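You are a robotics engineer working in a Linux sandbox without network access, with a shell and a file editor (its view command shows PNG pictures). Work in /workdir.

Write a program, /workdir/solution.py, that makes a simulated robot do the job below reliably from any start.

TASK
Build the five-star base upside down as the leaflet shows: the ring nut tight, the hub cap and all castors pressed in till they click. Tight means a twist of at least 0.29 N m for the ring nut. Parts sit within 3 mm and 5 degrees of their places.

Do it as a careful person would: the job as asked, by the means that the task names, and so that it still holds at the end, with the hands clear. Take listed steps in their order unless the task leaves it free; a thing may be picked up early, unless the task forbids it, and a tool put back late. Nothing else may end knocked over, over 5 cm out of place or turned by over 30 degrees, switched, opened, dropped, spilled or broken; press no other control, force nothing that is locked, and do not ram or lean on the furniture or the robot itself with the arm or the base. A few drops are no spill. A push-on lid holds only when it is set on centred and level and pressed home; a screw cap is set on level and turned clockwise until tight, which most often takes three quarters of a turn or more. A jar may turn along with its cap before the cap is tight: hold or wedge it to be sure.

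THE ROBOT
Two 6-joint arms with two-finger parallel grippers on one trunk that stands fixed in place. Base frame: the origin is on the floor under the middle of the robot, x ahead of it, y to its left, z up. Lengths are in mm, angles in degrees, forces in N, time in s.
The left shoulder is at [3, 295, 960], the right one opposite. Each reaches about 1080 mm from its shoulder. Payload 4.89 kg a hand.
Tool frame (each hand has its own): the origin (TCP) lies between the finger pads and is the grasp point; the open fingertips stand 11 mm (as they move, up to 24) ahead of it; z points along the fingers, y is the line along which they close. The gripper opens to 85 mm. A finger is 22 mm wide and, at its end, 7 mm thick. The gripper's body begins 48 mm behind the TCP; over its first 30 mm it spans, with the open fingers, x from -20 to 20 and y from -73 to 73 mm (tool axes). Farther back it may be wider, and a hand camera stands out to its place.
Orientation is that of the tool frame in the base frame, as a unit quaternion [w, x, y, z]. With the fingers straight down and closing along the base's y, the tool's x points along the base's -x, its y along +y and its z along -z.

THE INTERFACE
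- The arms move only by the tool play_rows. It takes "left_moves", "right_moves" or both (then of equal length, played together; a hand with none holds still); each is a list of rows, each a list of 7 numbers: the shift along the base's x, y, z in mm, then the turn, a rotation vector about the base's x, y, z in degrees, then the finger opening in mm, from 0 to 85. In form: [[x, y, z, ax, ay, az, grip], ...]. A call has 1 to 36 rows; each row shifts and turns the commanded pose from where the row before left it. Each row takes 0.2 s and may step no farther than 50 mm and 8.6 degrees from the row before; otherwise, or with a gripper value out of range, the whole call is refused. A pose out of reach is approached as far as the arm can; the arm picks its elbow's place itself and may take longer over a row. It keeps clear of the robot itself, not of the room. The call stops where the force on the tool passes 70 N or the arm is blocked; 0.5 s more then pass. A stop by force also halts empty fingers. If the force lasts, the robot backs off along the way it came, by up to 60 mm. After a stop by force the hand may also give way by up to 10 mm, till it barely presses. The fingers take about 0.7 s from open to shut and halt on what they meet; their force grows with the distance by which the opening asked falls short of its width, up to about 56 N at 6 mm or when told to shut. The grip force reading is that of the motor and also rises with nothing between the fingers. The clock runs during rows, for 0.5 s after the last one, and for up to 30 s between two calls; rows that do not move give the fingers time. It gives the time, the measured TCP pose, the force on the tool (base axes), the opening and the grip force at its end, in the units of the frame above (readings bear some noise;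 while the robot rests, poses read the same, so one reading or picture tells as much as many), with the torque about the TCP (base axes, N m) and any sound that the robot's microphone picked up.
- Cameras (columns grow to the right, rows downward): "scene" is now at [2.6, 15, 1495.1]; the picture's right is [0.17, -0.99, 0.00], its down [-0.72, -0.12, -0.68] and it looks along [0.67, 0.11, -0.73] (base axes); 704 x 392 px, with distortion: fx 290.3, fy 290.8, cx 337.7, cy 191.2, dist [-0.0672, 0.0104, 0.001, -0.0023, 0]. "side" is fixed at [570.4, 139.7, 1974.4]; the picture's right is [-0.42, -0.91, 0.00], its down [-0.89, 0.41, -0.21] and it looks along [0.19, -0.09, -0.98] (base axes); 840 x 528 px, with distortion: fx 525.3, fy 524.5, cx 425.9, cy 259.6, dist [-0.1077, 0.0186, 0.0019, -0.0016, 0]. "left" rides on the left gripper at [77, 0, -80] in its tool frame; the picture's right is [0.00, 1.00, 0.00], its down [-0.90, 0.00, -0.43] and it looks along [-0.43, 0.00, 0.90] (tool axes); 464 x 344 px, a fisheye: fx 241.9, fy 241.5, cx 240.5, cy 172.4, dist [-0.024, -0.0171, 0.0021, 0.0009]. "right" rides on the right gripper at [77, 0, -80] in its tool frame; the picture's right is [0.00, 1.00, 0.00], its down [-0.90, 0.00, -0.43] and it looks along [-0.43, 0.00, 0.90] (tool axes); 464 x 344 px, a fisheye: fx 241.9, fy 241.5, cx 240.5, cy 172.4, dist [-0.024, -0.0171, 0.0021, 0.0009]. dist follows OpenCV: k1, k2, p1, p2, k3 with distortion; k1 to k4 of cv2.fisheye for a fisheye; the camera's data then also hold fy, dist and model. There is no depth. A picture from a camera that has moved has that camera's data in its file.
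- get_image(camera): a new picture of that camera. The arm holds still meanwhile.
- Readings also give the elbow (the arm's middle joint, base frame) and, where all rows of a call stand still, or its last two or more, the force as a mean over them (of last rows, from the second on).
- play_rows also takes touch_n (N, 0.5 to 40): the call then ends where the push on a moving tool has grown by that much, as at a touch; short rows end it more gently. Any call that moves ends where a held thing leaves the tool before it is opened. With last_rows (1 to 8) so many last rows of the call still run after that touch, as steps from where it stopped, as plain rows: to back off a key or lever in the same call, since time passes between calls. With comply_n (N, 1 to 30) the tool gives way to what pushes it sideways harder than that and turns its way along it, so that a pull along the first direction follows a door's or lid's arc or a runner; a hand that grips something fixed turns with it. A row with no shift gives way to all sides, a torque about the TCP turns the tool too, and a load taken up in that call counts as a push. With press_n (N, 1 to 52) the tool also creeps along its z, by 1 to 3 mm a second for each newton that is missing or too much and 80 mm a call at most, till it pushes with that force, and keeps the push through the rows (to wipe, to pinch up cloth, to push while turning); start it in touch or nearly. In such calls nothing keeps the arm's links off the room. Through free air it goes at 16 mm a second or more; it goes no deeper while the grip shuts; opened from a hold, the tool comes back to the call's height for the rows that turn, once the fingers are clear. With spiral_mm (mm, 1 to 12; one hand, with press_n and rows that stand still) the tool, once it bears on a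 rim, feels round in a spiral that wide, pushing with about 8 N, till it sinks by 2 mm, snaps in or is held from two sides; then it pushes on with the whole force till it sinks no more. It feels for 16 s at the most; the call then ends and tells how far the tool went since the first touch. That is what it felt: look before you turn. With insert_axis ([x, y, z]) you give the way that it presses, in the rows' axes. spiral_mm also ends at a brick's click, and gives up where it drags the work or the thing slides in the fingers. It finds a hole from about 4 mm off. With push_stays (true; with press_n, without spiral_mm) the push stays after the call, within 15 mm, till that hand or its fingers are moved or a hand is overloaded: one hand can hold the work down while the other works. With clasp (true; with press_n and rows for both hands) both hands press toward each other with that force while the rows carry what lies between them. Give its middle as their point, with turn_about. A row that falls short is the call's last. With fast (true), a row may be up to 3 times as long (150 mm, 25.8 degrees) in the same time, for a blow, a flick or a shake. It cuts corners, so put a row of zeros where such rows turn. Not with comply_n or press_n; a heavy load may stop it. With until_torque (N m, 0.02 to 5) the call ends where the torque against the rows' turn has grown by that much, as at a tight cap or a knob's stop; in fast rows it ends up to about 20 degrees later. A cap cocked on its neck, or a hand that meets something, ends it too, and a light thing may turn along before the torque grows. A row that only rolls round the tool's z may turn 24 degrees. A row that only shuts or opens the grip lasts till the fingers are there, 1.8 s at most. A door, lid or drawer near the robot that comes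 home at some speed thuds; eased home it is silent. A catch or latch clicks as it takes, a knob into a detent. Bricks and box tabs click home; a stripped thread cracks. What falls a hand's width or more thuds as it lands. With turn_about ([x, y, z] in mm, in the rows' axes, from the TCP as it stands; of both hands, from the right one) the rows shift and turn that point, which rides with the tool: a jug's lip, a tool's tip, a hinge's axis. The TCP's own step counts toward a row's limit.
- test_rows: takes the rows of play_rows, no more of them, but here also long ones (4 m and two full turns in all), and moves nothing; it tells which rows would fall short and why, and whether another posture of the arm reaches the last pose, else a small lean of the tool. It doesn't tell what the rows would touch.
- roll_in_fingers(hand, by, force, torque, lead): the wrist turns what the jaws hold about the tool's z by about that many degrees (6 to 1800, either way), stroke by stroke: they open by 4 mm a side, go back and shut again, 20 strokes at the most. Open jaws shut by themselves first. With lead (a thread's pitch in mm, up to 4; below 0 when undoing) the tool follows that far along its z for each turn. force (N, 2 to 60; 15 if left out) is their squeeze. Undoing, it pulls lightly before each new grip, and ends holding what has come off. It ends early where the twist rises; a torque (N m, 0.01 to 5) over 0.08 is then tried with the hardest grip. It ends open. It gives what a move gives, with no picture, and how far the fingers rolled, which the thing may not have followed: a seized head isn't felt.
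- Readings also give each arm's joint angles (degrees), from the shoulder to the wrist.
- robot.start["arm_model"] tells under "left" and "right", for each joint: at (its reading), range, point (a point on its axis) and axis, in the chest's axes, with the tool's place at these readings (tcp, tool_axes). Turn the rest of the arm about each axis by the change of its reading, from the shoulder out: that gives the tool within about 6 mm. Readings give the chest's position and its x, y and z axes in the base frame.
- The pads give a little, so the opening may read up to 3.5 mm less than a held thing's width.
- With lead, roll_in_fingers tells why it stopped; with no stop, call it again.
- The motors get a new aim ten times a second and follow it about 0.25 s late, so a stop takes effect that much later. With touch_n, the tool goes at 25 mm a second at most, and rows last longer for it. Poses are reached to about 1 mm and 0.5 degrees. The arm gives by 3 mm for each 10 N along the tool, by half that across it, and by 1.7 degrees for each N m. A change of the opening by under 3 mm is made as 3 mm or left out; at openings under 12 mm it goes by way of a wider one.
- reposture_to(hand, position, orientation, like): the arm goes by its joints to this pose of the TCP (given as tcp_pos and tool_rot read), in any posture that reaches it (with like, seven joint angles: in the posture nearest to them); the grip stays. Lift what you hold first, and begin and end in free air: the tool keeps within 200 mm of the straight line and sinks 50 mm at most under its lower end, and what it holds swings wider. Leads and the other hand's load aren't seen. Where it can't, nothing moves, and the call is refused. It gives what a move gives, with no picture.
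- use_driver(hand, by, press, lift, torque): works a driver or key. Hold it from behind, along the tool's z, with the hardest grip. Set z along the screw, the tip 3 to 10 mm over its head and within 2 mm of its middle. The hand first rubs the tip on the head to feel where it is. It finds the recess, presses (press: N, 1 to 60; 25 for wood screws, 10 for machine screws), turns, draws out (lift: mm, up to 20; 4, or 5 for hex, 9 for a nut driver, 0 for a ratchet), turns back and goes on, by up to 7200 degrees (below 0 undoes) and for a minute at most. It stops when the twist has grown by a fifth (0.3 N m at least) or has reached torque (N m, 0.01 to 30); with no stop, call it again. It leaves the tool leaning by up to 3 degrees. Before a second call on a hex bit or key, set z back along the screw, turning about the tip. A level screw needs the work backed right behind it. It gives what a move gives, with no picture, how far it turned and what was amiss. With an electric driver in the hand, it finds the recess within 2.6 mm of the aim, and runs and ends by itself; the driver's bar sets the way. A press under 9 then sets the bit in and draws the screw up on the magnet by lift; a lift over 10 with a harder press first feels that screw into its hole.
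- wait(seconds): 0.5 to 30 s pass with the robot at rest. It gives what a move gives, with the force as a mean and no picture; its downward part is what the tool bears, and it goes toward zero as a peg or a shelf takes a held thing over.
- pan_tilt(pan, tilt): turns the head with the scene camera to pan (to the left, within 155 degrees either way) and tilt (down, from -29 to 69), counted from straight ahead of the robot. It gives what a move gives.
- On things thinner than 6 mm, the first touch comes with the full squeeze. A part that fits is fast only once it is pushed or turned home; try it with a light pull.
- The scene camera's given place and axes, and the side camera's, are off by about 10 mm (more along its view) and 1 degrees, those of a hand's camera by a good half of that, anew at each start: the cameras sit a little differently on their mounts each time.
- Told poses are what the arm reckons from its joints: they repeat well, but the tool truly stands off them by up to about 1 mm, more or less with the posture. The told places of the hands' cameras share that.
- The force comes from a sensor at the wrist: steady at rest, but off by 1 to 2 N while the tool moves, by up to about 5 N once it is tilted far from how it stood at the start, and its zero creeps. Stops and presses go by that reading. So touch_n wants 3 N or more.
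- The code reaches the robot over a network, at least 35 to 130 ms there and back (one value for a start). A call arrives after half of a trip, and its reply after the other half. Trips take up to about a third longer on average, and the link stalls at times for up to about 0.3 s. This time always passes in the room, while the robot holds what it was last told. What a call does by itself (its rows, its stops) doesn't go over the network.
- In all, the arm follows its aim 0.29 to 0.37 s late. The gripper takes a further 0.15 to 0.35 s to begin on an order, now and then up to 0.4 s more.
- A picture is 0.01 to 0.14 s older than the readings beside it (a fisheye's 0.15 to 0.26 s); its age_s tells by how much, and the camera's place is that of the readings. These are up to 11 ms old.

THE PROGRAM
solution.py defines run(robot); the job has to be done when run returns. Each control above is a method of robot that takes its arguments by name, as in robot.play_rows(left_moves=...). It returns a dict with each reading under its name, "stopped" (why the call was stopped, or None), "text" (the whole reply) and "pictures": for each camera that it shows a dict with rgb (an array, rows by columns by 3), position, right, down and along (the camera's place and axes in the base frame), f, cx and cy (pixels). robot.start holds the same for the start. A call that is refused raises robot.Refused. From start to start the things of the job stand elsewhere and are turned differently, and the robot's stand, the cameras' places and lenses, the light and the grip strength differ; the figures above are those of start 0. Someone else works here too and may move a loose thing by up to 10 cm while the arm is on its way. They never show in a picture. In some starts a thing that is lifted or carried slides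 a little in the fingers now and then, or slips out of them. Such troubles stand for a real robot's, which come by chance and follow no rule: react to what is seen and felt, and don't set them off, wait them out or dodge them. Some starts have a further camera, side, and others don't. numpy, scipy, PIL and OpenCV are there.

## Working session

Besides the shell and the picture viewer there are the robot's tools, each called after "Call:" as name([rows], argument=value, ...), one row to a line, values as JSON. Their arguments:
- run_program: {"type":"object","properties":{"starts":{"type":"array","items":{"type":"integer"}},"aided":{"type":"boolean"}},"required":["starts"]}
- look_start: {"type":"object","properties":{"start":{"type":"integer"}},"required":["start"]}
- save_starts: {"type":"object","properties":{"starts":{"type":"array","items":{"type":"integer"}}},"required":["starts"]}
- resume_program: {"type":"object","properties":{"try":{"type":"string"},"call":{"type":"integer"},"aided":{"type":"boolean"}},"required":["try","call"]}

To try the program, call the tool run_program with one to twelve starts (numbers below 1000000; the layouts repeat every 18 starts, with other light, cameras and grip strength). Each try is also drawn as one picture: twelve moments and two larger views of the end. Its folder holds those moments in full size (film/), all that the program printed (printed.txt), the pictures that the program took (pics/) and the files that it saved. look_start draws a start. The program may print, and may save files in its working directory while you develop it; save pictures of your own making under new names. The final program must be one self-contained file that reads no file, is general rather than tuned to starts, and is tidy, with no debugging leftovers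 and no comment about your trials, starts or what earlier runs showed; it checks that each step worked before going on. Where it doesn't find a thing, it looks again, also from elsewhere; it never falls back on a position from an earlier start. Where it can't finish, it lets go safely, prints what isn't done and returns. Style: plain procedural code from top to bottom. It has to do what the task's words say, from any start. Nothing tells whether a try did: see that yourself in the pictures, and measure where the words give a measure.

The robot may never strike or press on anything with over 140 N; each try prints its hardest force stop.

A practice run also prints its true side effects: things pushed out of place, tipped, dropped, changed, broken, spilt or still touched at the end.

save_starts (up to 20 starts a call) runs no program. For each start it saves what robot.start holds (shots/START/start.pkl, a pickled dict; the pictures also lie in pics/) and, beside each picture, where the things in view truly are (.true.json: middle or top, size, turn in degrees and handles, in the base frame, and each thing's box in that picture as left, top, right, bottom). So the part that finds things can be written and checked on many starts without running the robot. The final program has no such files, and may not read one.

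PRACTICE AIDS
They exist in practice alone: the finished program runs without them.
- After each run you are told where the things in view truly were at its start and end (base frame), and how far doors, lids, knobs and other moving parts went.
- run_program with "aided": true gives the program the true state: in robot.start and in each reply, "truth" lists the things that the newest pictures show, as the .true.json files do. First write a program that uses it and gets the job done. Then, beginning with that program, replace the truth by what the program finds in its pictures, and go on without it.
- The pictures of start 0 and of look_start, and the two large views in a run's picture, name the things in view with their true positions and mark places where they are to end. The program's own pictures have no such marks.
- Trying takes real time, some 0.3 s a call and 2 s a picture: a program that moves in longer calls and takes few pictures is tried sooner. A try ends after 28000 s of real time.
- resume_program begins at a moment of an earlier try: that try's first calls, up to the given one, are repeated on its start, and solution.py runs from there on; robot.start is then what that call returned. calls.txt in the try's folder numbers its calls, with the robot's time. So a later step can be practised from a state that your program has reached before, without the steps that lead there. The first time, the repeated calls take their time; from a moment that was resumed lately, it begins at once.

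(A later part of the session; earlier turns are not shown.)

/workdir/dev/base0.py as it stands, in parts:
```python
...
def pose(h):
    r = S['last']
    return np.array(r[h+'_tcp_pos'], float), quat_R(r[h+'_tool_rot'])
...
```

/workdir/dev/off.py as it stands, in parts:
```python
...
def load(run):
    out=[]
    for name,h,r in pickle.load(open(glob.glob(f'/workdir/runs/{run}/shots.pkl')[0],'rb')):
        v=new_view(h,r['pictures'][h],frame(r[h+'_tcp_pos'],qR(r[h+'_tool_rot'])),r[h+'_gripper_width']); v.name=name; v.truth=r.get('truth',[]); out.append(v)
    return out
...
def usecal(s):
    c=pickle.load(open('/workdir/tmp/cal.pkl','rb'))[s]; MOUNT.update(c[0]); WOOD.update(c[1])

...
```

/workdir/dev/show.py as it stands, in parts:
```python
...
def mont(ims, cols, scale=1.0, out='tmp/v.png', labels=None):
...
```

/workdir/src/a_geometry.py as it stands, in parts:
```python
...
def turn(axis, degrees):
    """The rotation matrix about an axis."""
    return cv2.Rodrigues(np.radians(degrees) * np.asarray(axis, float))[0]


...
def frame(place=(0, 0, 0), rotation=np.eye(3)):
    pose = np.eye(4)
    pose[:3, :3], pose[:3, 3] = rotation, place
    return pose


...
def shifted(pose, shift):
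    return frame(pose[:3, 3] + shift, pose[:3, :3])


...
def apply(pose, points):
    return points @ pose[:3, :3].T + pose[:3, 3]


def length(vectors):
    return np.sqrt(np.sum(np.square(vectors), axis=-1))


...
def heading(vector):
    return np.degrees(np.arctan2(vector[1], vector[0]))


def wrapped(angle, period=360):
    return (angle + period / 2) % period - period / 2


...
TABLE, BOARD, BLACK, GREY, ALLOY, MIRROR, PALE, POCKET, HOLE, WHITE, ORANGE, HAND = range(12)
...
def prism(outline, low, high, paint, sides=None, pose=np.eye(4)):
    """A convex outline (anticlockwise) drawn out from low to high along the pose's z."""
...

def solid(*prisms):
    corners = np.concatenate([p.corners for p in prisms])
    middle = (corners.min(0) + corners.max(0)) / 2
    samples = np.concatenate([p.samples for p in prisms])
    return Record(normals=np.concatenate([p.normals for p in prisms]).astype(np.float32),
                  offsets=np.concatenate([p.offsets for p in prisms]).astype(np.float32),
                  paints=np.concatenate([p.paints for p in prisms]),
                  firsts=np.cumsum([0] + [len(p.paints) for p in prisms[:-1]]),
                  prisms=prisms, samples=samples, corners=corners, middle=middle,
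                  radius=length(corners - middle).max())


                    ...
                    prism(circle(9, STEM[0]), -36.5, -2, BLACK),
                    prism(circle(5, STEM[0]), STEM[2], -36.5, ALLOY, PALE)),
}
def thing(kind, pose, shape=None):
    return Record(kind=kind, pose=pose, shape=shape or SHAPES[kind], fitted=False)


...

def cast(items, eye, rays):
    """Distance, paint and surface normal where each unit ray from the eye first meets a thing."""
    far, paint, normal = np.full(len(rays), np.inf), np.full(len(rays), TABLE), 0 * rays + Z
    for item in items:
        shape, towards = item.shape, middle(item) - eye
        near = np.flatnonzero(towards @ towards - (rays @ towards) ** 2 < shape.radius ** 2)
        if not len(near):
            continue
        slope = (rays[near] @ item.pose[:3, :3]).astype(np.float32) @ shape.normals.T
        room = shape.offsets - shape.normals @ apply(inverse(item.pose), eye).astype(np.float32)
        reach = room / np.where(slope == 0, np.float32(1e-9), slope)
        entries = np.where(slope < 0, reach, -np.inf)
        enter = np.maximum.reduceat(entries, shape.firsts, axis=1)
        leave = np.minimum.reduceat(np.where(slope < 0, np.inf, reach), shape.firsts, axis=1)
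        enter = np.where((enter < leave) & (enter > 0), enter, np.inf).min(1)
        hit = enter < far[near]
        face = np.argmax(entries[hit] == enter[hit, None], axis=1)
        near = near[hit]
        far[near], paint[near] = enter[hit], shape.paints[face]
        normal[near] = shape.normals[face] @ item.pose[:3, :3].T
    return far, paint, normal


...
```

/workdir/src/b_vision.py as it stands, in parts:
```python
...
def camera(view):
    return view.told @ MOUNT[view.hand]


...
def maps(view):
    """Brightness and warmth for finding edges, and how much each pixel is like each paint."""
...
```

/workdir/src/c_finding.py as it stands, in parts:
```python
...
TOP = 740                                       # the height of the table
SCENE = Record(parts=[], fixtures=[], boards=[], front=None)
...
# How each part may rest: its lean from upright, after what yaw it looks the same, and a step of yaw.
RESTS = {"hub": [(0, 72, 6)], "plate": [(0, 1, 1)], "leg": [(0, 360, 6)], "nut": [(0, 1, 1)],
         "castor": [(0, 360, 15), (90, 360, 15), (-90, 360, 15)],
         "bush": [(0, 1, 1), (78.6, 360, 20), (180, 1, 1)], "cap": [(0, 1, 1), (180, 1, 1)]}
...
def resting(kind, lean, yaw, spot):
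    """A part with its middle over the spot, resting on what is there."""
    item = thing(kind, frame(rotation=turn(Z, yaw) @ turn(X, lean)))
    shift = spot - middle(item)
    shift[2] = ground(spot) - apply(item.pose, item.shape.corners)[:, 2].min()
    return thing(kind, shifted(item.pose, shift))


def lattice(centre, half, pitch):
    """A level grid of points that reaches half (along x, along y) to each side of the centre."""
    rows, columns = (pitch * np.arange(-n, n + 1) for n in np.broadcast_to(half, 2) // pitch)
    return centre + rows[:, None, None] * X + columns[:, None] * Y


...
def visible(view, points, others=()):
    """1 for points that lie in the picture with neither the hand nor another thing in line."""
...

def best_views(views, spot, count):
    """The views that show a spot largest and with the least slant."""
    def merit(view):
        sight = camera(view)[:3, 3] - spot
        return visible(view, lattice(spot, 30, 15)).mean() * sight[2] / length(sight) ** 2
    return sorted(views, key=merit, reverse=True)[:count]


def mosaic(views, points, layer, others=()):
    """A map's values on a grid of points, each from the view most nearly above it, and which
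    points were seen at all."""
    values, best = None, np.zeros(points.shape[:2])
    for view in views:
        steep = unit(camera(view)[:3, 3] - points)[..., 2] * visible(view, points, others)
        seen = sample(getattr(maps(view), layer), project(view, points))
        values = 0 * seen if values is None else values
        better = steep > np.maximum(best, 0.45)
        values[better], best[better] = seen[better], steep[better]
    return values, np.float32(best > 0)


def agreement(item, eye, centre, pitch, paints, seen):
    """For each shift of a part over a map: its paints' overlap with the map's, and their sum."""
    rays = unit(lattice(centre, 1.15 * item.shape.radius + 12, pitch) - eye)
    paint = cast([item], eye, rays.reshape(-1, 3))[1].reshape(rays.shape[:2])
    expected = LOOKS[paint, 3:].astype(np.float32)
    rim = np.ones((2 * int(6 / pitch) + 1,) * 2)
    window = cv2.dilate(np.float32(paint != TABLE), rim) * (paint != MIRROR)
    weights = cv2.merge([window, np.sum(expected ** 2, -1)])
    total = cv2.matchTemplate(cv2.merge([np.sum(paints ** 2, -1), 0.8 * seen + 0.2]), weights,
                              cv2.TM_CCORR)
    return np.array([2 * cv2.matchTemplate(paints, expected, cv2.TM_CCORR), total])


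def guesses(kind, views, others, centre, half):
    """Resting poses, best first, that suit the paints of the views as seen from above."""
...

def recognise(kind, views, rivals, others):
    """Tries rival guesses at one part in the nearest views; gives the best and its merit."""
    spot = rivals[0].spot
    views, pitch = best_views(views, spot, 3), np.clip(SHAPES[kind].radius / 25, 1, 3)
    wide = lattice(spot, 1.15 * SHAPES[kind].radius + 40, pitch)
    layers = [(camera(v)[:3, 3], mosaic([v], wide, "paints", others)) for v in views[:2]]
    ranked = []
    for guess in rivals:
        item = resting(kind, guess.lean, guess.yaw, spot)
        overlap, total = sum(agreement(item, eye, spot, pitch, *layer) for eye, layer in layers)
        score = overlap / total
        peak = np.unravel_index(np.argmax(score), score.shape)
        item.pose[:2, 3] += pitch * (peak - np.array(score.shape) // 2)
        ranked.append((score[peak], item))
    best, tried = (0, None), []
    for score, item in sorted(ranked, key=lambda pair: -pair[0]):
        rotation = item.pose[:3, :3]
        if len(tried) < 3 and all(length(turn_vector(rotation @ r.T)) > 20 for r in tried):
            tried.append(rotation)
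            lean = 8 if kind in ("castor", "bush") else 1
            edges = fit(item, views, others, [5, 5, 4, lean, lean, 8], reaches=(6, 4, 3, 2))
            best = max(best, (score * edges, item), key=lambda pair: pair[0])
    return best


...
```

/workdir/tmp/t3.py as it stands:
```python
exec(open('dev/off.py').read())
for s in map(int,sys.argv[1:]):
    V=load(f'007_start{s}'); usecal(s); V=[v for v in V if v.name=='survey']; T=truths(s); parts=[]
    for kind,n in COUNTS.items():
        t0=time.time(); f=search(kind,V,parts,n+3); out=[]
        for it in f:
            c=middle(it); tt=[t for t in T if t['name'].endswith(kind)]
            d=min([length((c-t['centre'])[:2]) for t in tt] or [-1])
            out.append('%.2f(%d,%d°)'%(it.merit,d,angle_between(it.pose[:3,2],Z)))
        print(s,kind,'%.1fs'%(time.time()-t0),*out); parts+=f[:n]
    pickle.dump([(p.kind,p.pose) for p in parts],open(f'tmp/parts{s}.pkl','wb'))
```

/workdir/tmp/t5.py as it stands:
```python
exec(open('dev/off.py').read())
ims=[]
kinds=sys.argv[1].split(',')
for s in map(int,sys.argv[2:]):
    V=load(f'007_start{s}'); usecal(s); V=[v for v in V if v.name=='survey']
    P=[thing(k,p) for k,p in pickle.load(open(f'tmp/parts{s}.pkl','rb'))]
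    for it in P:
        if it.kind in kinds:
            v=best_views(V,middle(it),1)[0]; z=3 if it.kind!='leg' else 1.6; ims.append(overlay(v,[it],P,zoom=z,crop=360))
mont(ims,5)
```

View /workdir/tmp/v.png

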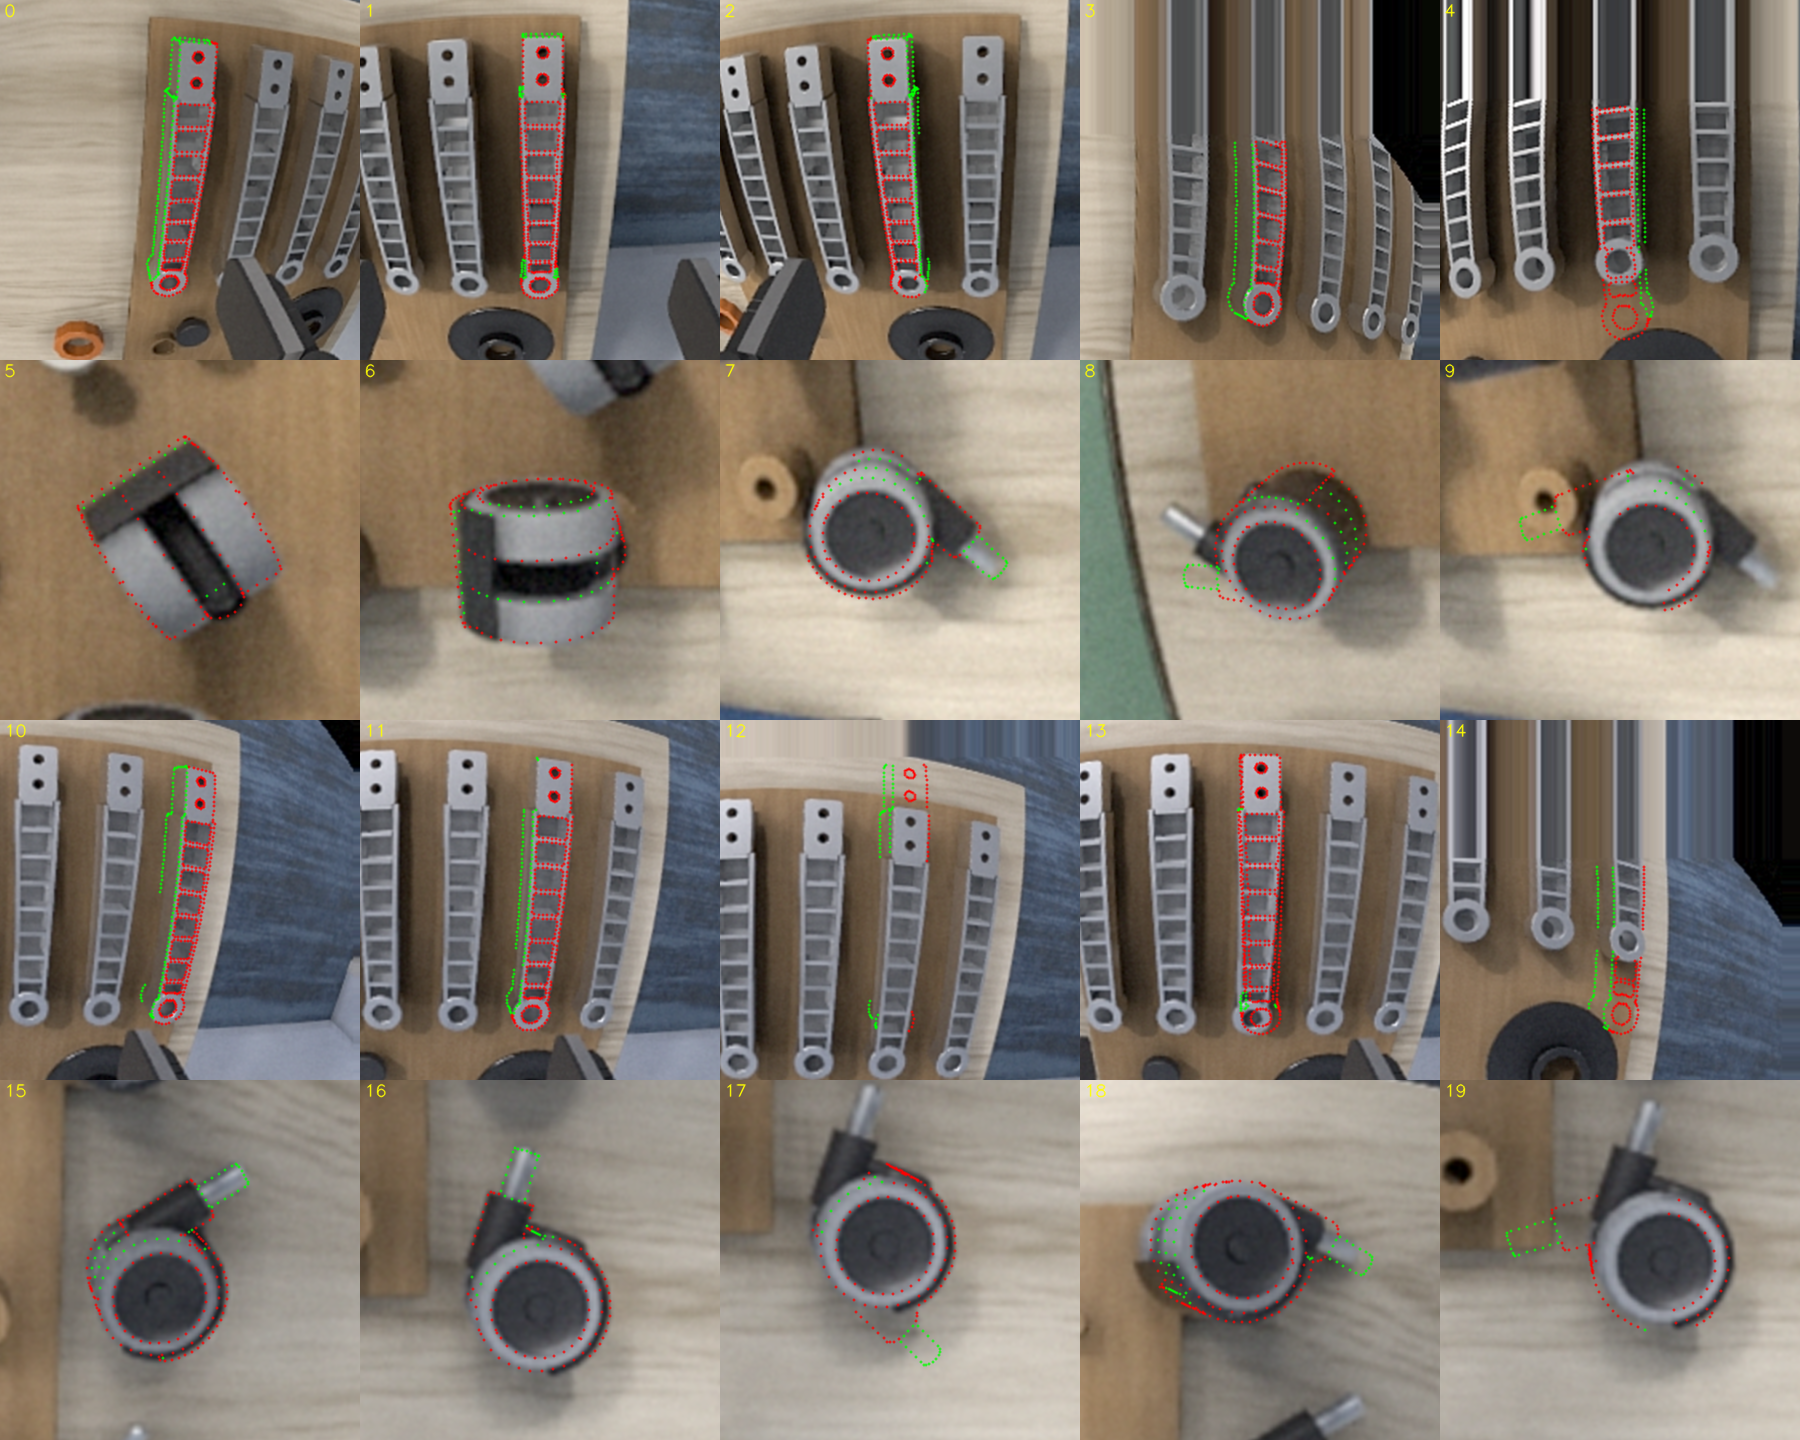

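```bash
cd /workdir; python3 - <<'E'
s=open('src/a_geometry.py').read()
s=s.replace('''def solid(*prisms):
    corners = np.concatenate([p.corners for p in prisms])
    middle = (corners.min(0) + corners.max(0)) / 2
''','''def solid(*prisms, middle=None):
    corners = np.concatenate([p.corners for p in prisms])
    middle = (corners.min(0) + corners.max(0)) / 2 if middle is None else np.array(middle, float)
''')
s=s.replace("STEM[2], -36.5, ALLOY, PALE)),","STEM[2], -36.5, ALLOY, PALE), middle=(0, 0, 0)),")
s=s.replace('''def cast(''','''def corners(item):
    return apply(item.pose, item.shape.corners)


def cast(''')
open('src/a_geometry.py','w').write(s)
s=open('src/c_finding.py').read()
s=s.replace("apply(item.pose, item.shape.corners)","corners(item)")
s=s.replace('''"castor": [(0, 360, 15), (90, 360, 15), (-90, 360, 15)]''','''"castor": [(0, 360, 20), (90, 360, 45)]''').replace('"leg": [(0, 360, 6)]','"leg": [(0, 360, 5)]')
a=s.index('def best_views('); b=s.index('def mosaic(')
s=s[:a]+'''def best_views(views, item, count):
    """The views that show most of a thing, largest and with the least slant."""
    def merit(view):
        sight = camera(view)[:3, 3] - middle(item)
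        shown = visible(view, apply(item.pose, item.shape.samples[None, ::5, 0])).mean()
        return shown ** 2 * sight[2] / length(sight) ** 2
    return sorted(views, key=merit, reverse=True)[:count]


'''+s[b:]
s=s.replace("1.15 * item.shape.radius + 12","1.05 * item.shape.radius + 14")
a=s.index('def recognise(')
s=s[:a]+'''def recognise(rivals, views, others, reach):
    """Of rival poses of one part, each within reach of the truth, fits the best; gives it with
    its merit, which is 1 where all its edges and paints are seen as they should be."""
    kind, spot, radius = rivals[0].kind, middle(rivals[0]), rivals[0].shape.radius
    views, pitch = best_views(views, rivals[0], 3), np.clip(radius / 30, 1, 3)
    wide = lattice(spot, 1.05 * radius + 14 + reach, pitch)
    layers = [(camera(v)[:3, 3], mosaic([v], wide, "paints", others)) for v in views[:2]]

    def slide(item):
        centre = np.array([*middle(item)[:2], spot[2]])
        overlap, total = sum(agreement(item, eye, centre, pitch, *layer) for eye, layer in layers)
        peak = np.unravel_index(np.argmax(overlap / total), total.shape)
        shift = spot - centre + np.r_[pitch * (peak - np.array(total.shape) // 2), 0]
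        return overlap[peak] / total[peak], thing(kind, shifted(item.pose, shift))

    def settle(items, count):
        best, tried = (0, items[0]), []
        for _, item in sorted(map(slide, items), key=lambda pair: -pair[0]):
            if len(tried) < count and all(length(corners(item) - c).max() > 8 for c in tried):
                tried.append(corners(item))
                lean = 8 if kind in ("castor", "bush") else 1
                edges = fit(item, views, others, [5, 5, 4, lean, lean, 8], reaches=(7, 4, 3, 2))
                best = max(best, (edges * slide(item)[0], item), key=lambda pair: pair[0])
        return best

    merit, item = settle(rivals, 3)
    if kind == "castor" and abs(item.pose[2, 1]) > 0.5:
        spins = [turn(Z, side) @ turn(Y, spin) for side in (0, 180) for spin in range(0, 360, 15)]
        merit, item = settle([thing(kind, item.pose @ frame(rotation=r)) for r in spins], 3)
    return merit, item


def search(kind, views, others, count, centre=(780, 140), half=(370, 800)):
    """Looks through the views for up to count parts of a kind, besides the things known."""
    left, found = guesses(kind, views, others, centre, half), []
    for _ in range(count + 4):
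        if not left or len(found) == count:
            break
        spot = left[0].spot
        rivals = [resting(kind, guess.lean, guess.yaw, spot) for guess in left
                  if length(guess.spot - spot) < 20][:16]
        merit, item = recognise(rivals, views, others + found, 24)
        left = [guess for guess in left if length(guess.spot - spot) >= 20]
        if merit > 0.3:
            found.append(item)
            item.merit = merit
            footprint = cv2.convexHull(np.float32(corners(item)[:, :2]))
            left = [g for g in left if cv2.pointPolygonTest(footprint, g.spot[:2], True) < -8]
    return found
'''
open('src/c_finding.py','w').write(s)
E
sed -i 's/best_views(V,middle(it),1)/best_views(V,it,1)/' tmp/t5.py
sed -i 's/c=middle(it); tt/c=boxcentre(it); tt/; s/n+3)/n+1)/' tmp/t3.py
(python3 tmp/t3.py 0 1 2 3 4 5 > tmp/o1 &  python3 tmp/t3.py 6 7 8 9 10 11 > tmp/o2; wait); sort -k2,2 -s tmp/o1 tmp/o2
```

```text
0 bush 4.1s 0.77(1,0°) 0.65(1,2°) 0.59(1,2°) 0.63(1,0°) 0.75(0,2°)
1 bush 4.1s 0.75(1,0°) 0.72(1,2°) 0.65(1,0°) 0.77(1,1°) 0.71(1,1°)
2 bush 4.3s 0.68(1,0°) 0.70(2,1°) 0.75(1,1°) 0.60(0,1°) 0.77(2,0°)
3 bush 4.1s 0.69(2,1°) 0.68(2,1°) 0.69(2,0°) 0.65(2,1°)
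4 bush 3.7s 0.79(1,0°) 0.78(1,0°) 0.74(0,1°) 0.75(1,2°) 0.54(3,79°)
5 bush 4.4s 0.80(2,1°) 0.74(1,2°) 0.60(1,1°) 0.77(2,2°)
6 bush 3.9s 0.67(1,1°) 0.80(2,0°) 0.73(2,0°) 0.59(2,0°) 0.69(2,1°)
7 bush 4.1s 0.67(0,1°) 0.68(0,3°) 0.70(1,1°)
8 bush 4.2s 0.78(2,0°) 0.54(26,73°) 0.80(2,1°) 0.65(2,1°)
9 bush 4.0s 0.74(2,1°) 0.79(1,0°) 0.70(2,3°) 0.74(1,0°) 0.44(2,77°)
10 bush 3.7s 0.77(0,0°) 0.77(0,3°) 0.80(0,0°) 0.61(0,1°) 0.73(1,1°)
11 bush 2.8s 0.75(0,0°) 0.76(0,0°) 0.77(1,1°) 0.79(0,2°) 0.42(3,74°) 0.38(253,77°)
0 cap 1.0s 0.74(-1,0°)
1 cap 1.0s 0.69(-1,0°)
2 cap 1.1s 0.82(-1,0°)
3 cap 1.0s 0.84(-1,0°)
4 cap 0.9s 0.77(-1,0°)
5 cap 1.0s 0.78(-1,0°)
6 cap 1.0s 0.69(-1,0°)
7 cap 1.0s 0.76(-1,0°)
8 cap 1.0s 0.78(-1,0°)
9 cap 1.0s 0.83(-1,0°)
10 cap 0.9s 0.79(-1,0°)
11 cap 1.0s 0.69(-1,0°)
0 castor 7.9s 0.51(6,2°) 0.34(24,83°) 0.54(77,1°) 0.54(5,78°)
1 castor 9.5s 0.51(1,92°) 0.37(86,0°) 0.59(3,90°) 0.46(0,89°)
2 castor 9.6s 0.60(103,1°) 0.56(4,73°) 0.56(1,91°) 0.52(2,89°)
3 castor 11.9s 0.48(3,73°) 0.57(3,90°) 0.64(5,88°) 0.44(0,89°)
4 castor 7.8s 0.62(0,89°) 0.46(2,1°) 0.40(10,86°) 0.53(7,89°) 0.44(84,0°)
5 castor 9.4s 0.54(4,90°) 0.53(7,91°) 0.55(0,90°) 0.50(8,103°)
6 castor 11.5s 0.62(7,89°) 0.49(5,98°) 0.56(91,89°) 0.52(7,89°)
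7 castor 13.4s 0.56(5,90°) 0.57(71,91°) 0.41(7,86°) 0.65(3,89°) 0.51(4,89°)
8 castor 10.5s 0.40(33,89°) 0.67(3,90°) 0.60(7,90°) 0.52(66,90°)
9 castor 12.2s 0.53(4,90°) 0.60(4,89°) 0.53(3,89°) 0.54(75,90°) 0.47(0,90°)
10 castor 8.6s 0.49(4,78°) 0.54(83,89°) 0.57(4,91°) 0.52(7,89°)
11 castor 8.4s 0.56(4,89°) 0.51(2,90°) 0.47(5,99°)
0 hub 4.1s 0.67(2,0°)
1 hub 3.5s 0.56(1,0°)
2 hub 3.8s 0.69(1,0°)
3 hub 4.3s 0.66(0,0°)
4 hub 4.2s 0.69(1,0°)
5 hub 4.5s 0.72(1,0°)
6 hub 4.5s 0.70(1,0°)
7 hub 1.7s 0.30(540,1°) 0.71(1,0°)
8 hub 3.7s 0.55(0,0°)
9 hub 4.5s 0.65(1,0°)
10 hub 4.3s 0.69(0,0°)
11 hub 4.0s 0.69(1,0°)
0 leg 9.0s 0.69(2,0°) 0.77(2,0°) 0.64(2,0°) 0.75(2,0°)
1 leg 9.1s 0.74(2,0°) 0.68(1,0°) 0.66(1,0°) 0.56(3,2°) 0.63(0,0°)
2 leg 8.9s 0.68(2,0°) 0.70(2,0°) 0.49(2,0°) 0.53(2,0°) 0.57(2,0°)
3 leg 9.7s 0.75(0,0°) 0.79(0,0°) 0.71(0,1°) 0.30(8,0°) 0.50(19,0°)
4 leg 9.3s 0.78(2,0°) 0.78(2,0°) 0.76(2,0°) 0.77(3,0°)
5 leg 9.1s 0.76(2,0°) 0.74(3,0°) 0.65(2,0°) 0.33(16,0°) 0.41(17,0°)
6 leg 9.3s 0.71(0,0°) 0.75(1,0°) 0.71(1,1°) 0.67(1,0°) 0.63(1,0°)
7 leg 9.4s 0.78(2,0°) 0.75(2,0°) 0.69(1,1°) 0.70(2,3°) 0.74(1,0°)
8 leg 8.3s 0.67(1,0°) 0.70(1,0°) 0.52(1,0°) 0.31(1,0°)
9 leg 9.7s 0.72(0,0°) 0.74(1,0°) 0.72(1,0°) 0.72(1,0°) 0.65(1,0°)
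10 leg 8.5s 0.73(1,0°) 0.78(1,0°) 0.62(1,1°) 0.37(18,1°) 0.44(20,1°)
11 leg 9.1s 0.80(1,0°) 0.77(1,0°) 0.76(0,1°) 0.62(0,0°)
0 nut 0.5s 0.83(-1,0°)
1 nut 0.5s 0.80(-1,0°)
2 nut 0.6s 0.75(-1,0°)
3 nut 0.7s 0.84(-1,0°)
4 nut 0.6s 0.87(-1,0°)
5 nut 0.7s 0.74(-1,0°)
6 nut 0.8s 0.82(-1,0°)
7 nut 0.5s 0.87(-1,0°)
8 nut 0.6s 0.76(-1,0°)
9 nut 0.6s 0.81(-1,0°)
10 nut 0.5s 0.87(-1,0°)
11 nut 0.6s 0.91(-1,0°)
0 plate 0.6s 0.87(2,0°)
1 plate 0.5s 0.80(2,0°)
2 plate 0.5s 0.84(2,0°)
3 plate 0.6s 0.87(0,0°)
4 plate 0.5s 0.83(3,0°)
5 plate 0.5s 0.79(2,0°)
6 plate 0.6s 0.83(0,0°)
7 plate 0.6s
8 plate 0.5s 0.67(0,0°)
9 plate 0.6s 0.82(0,0°)
10 plate 0.5s 0.82(0,0°)
11 plate 0.5s 0.85(0,0°)
```

```bash
cd /workdir; cat >> src/c_finding.py <<'E'


def find_furniture(views):
    """Finds the table's front edge and the two boards."""
    points = lattice(np.array([780, 140, TOP + 9.0]), (370, 800), 2)
    warmth, seen = mosaic(views, points, "warmth")
    brown = cv2.morphologyEx(np.uint8((warmth > 0.22) & (warmth < 0.7)), cv2.MORPH_OPEN, np.ones((5, 5)))
    brown = cv2.morphologyEx(brown, cv2.MORPH_CLOSE, np.ones((25, 25)))
    outlines = sorted(cv2.findContours(brown, cv2.RETR_EXTERNAL, cv2.CHAIN_APPROX_SIMPLE)[0],
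                      key=cv2.contourArea)[-2:]
    SCENE.boards = []
    for line in outlines:
        centre, size, yaw = cv2.minAreaRect(np.float32(points[line[:, 0, 1], line[:, 0, 0], :2]))
        size = size[::-1] if round(yaw / 90) % 2 else size
        shape = solid(prism(box(-size[0] / 2, size[0] / 2, -size[1] / 2, size[1] / 2), 0, 9, BOARD))
        SCENE.boards.append(thing("board", frame([*centre, TOP], turn(Z, wrapped(yaw, 90))), shape))
    SCENE.boards.sort(key=lambda board: -board.pose[1, 3])
    warmth, seen = mosaic(views, points - 9 * Z, "warmth")
    wood = ((warmth > -0.15) & (seen > 0))[:, 250:550].mean(1)
    SCENE.front = points[np.argmax(wood > 0.5), 0, 0]
E
cat > tmp/t6.py <<'E'
exec(open('dev/off.py').read())
ims=[]
for s in range(12):
    V=load(f'007_start{s}'); usecal(s); V=[v for v in V if v.name=='survey']; find_furniture(V)
    print(s,SCENE.front,*[(b.pose[:2,3].round(),(2*b.shape.corners.max(0)[:2]).round(),round(heading(b.pose[:3,0]),1)) for b in SCENE.boards])
    for v in V: maps(v).rgb=v.rgb.astype(np.float32)
    b=SCENE.boards[1]; ims.append(mosaic(V,lattice(b.pose[:3,3]+31*Z,220,1),'rgb')[0][::-1,::-1])
mont(ims,4)
E
python3 tmp/t6.py
```

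```text
0 574.0 (array([818., 534.]), array([408., 304.]), np.float64(0.0)) (array([ 773., -321.]), array([262., 306.]), np.float64(0.0))
1 538.0 (array([784., 642.]), array([409., 303.]), np.float64(0.7)) (array([ 738., -218.]), array([260., 304.]), np.float64(0.0))
2 574.0 (array([818., 605.]), array([408., 306.]), np.float64(0.0)) (array([ 774., -252.]), array([260., 304.]), np.float64(0.0))
3 506.0 (array([749., 676.]), array([406., 300.]), np.float64(0.0)) (array([ 701., -182.]), array([258., 304.]), np.float64(0.0))
4 608.0 (array([851., 711.]), array([407., 300.]), np.float64(0.4)) (array([ 807., -149.]), array([262., 302.]), np.float64(0.0))
5 504.0 (array([746., 678.]), array([408., 300.]), np.float64(0.0)) (array([ 702., -185.]), array([260., 302.]), np.float64(0.0))
6 574.0 (array([819., 603.]), array([410., 306.]), np.float64(0.0)) (array([ 772., -254.]), array([260., 304.]), np.float64(0.0))
7 574.0 (array([817., 676.]), array([406., 300.]), np.float64(0.0)) (array([ 772., -183.]), array([260., 302.]), np.float64(0.0))
8 506.0 (array([748., 676.]), array([408., 300.]), np.float64(0.0)) (array([ 702., -183.]), array([260., 302.]), np.float64(0.0))
9 608.0 (array([852., 638.]), array([408., 308.]), np.float64(0.0)) (array([ 807., -218.]), array([262., 304.]), np.float64(0.0))
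10 512.0 (array([748., 677.]), array([408., 302.]), np.float64(0.0)) (array([ 703., -180.]), array([261., 310.]), np.float64(0.5))
11 640.0 (array([887., 604.]), array([411., 307.]), np.float64(0.3)) (array([ 845., -255.]), array([258., 306.]), np.float64(0.0))
```

View /workdir/tmp/v.png

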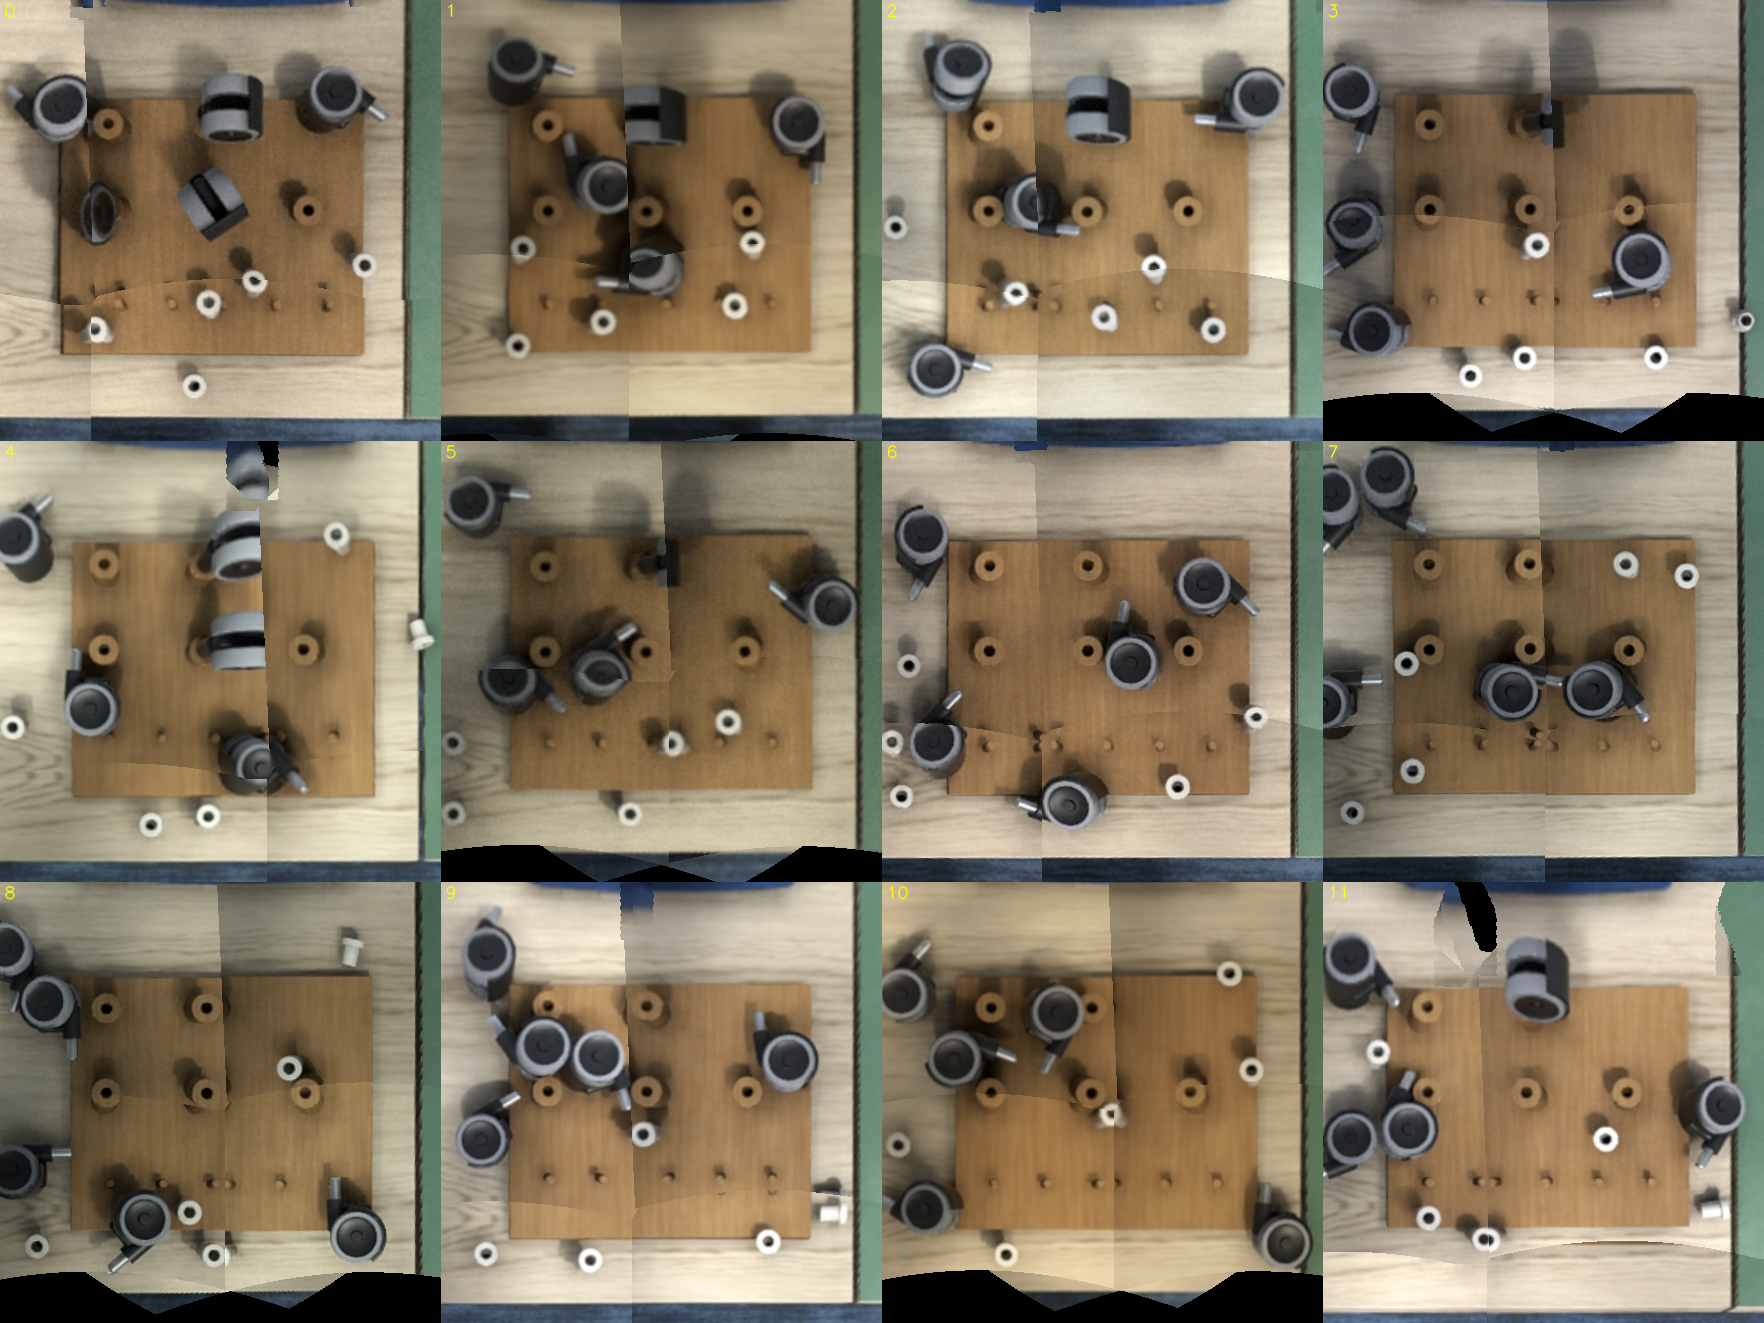

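```bash
cd /workdir; sed -e 's/b=SCENE.boards\[1\]/b=SCENE.boards[0]/; s/+31\*Z,220,1/+22*Z,220,1/; s/range(12)/(0,1,2,3,7,11)/; s/mont(ims,4)/mont(ims,3)/' tmp/t6.py > tmp/t7.py; python3 tmp/t7.py >/dev/null
```

```text
(no output)
```

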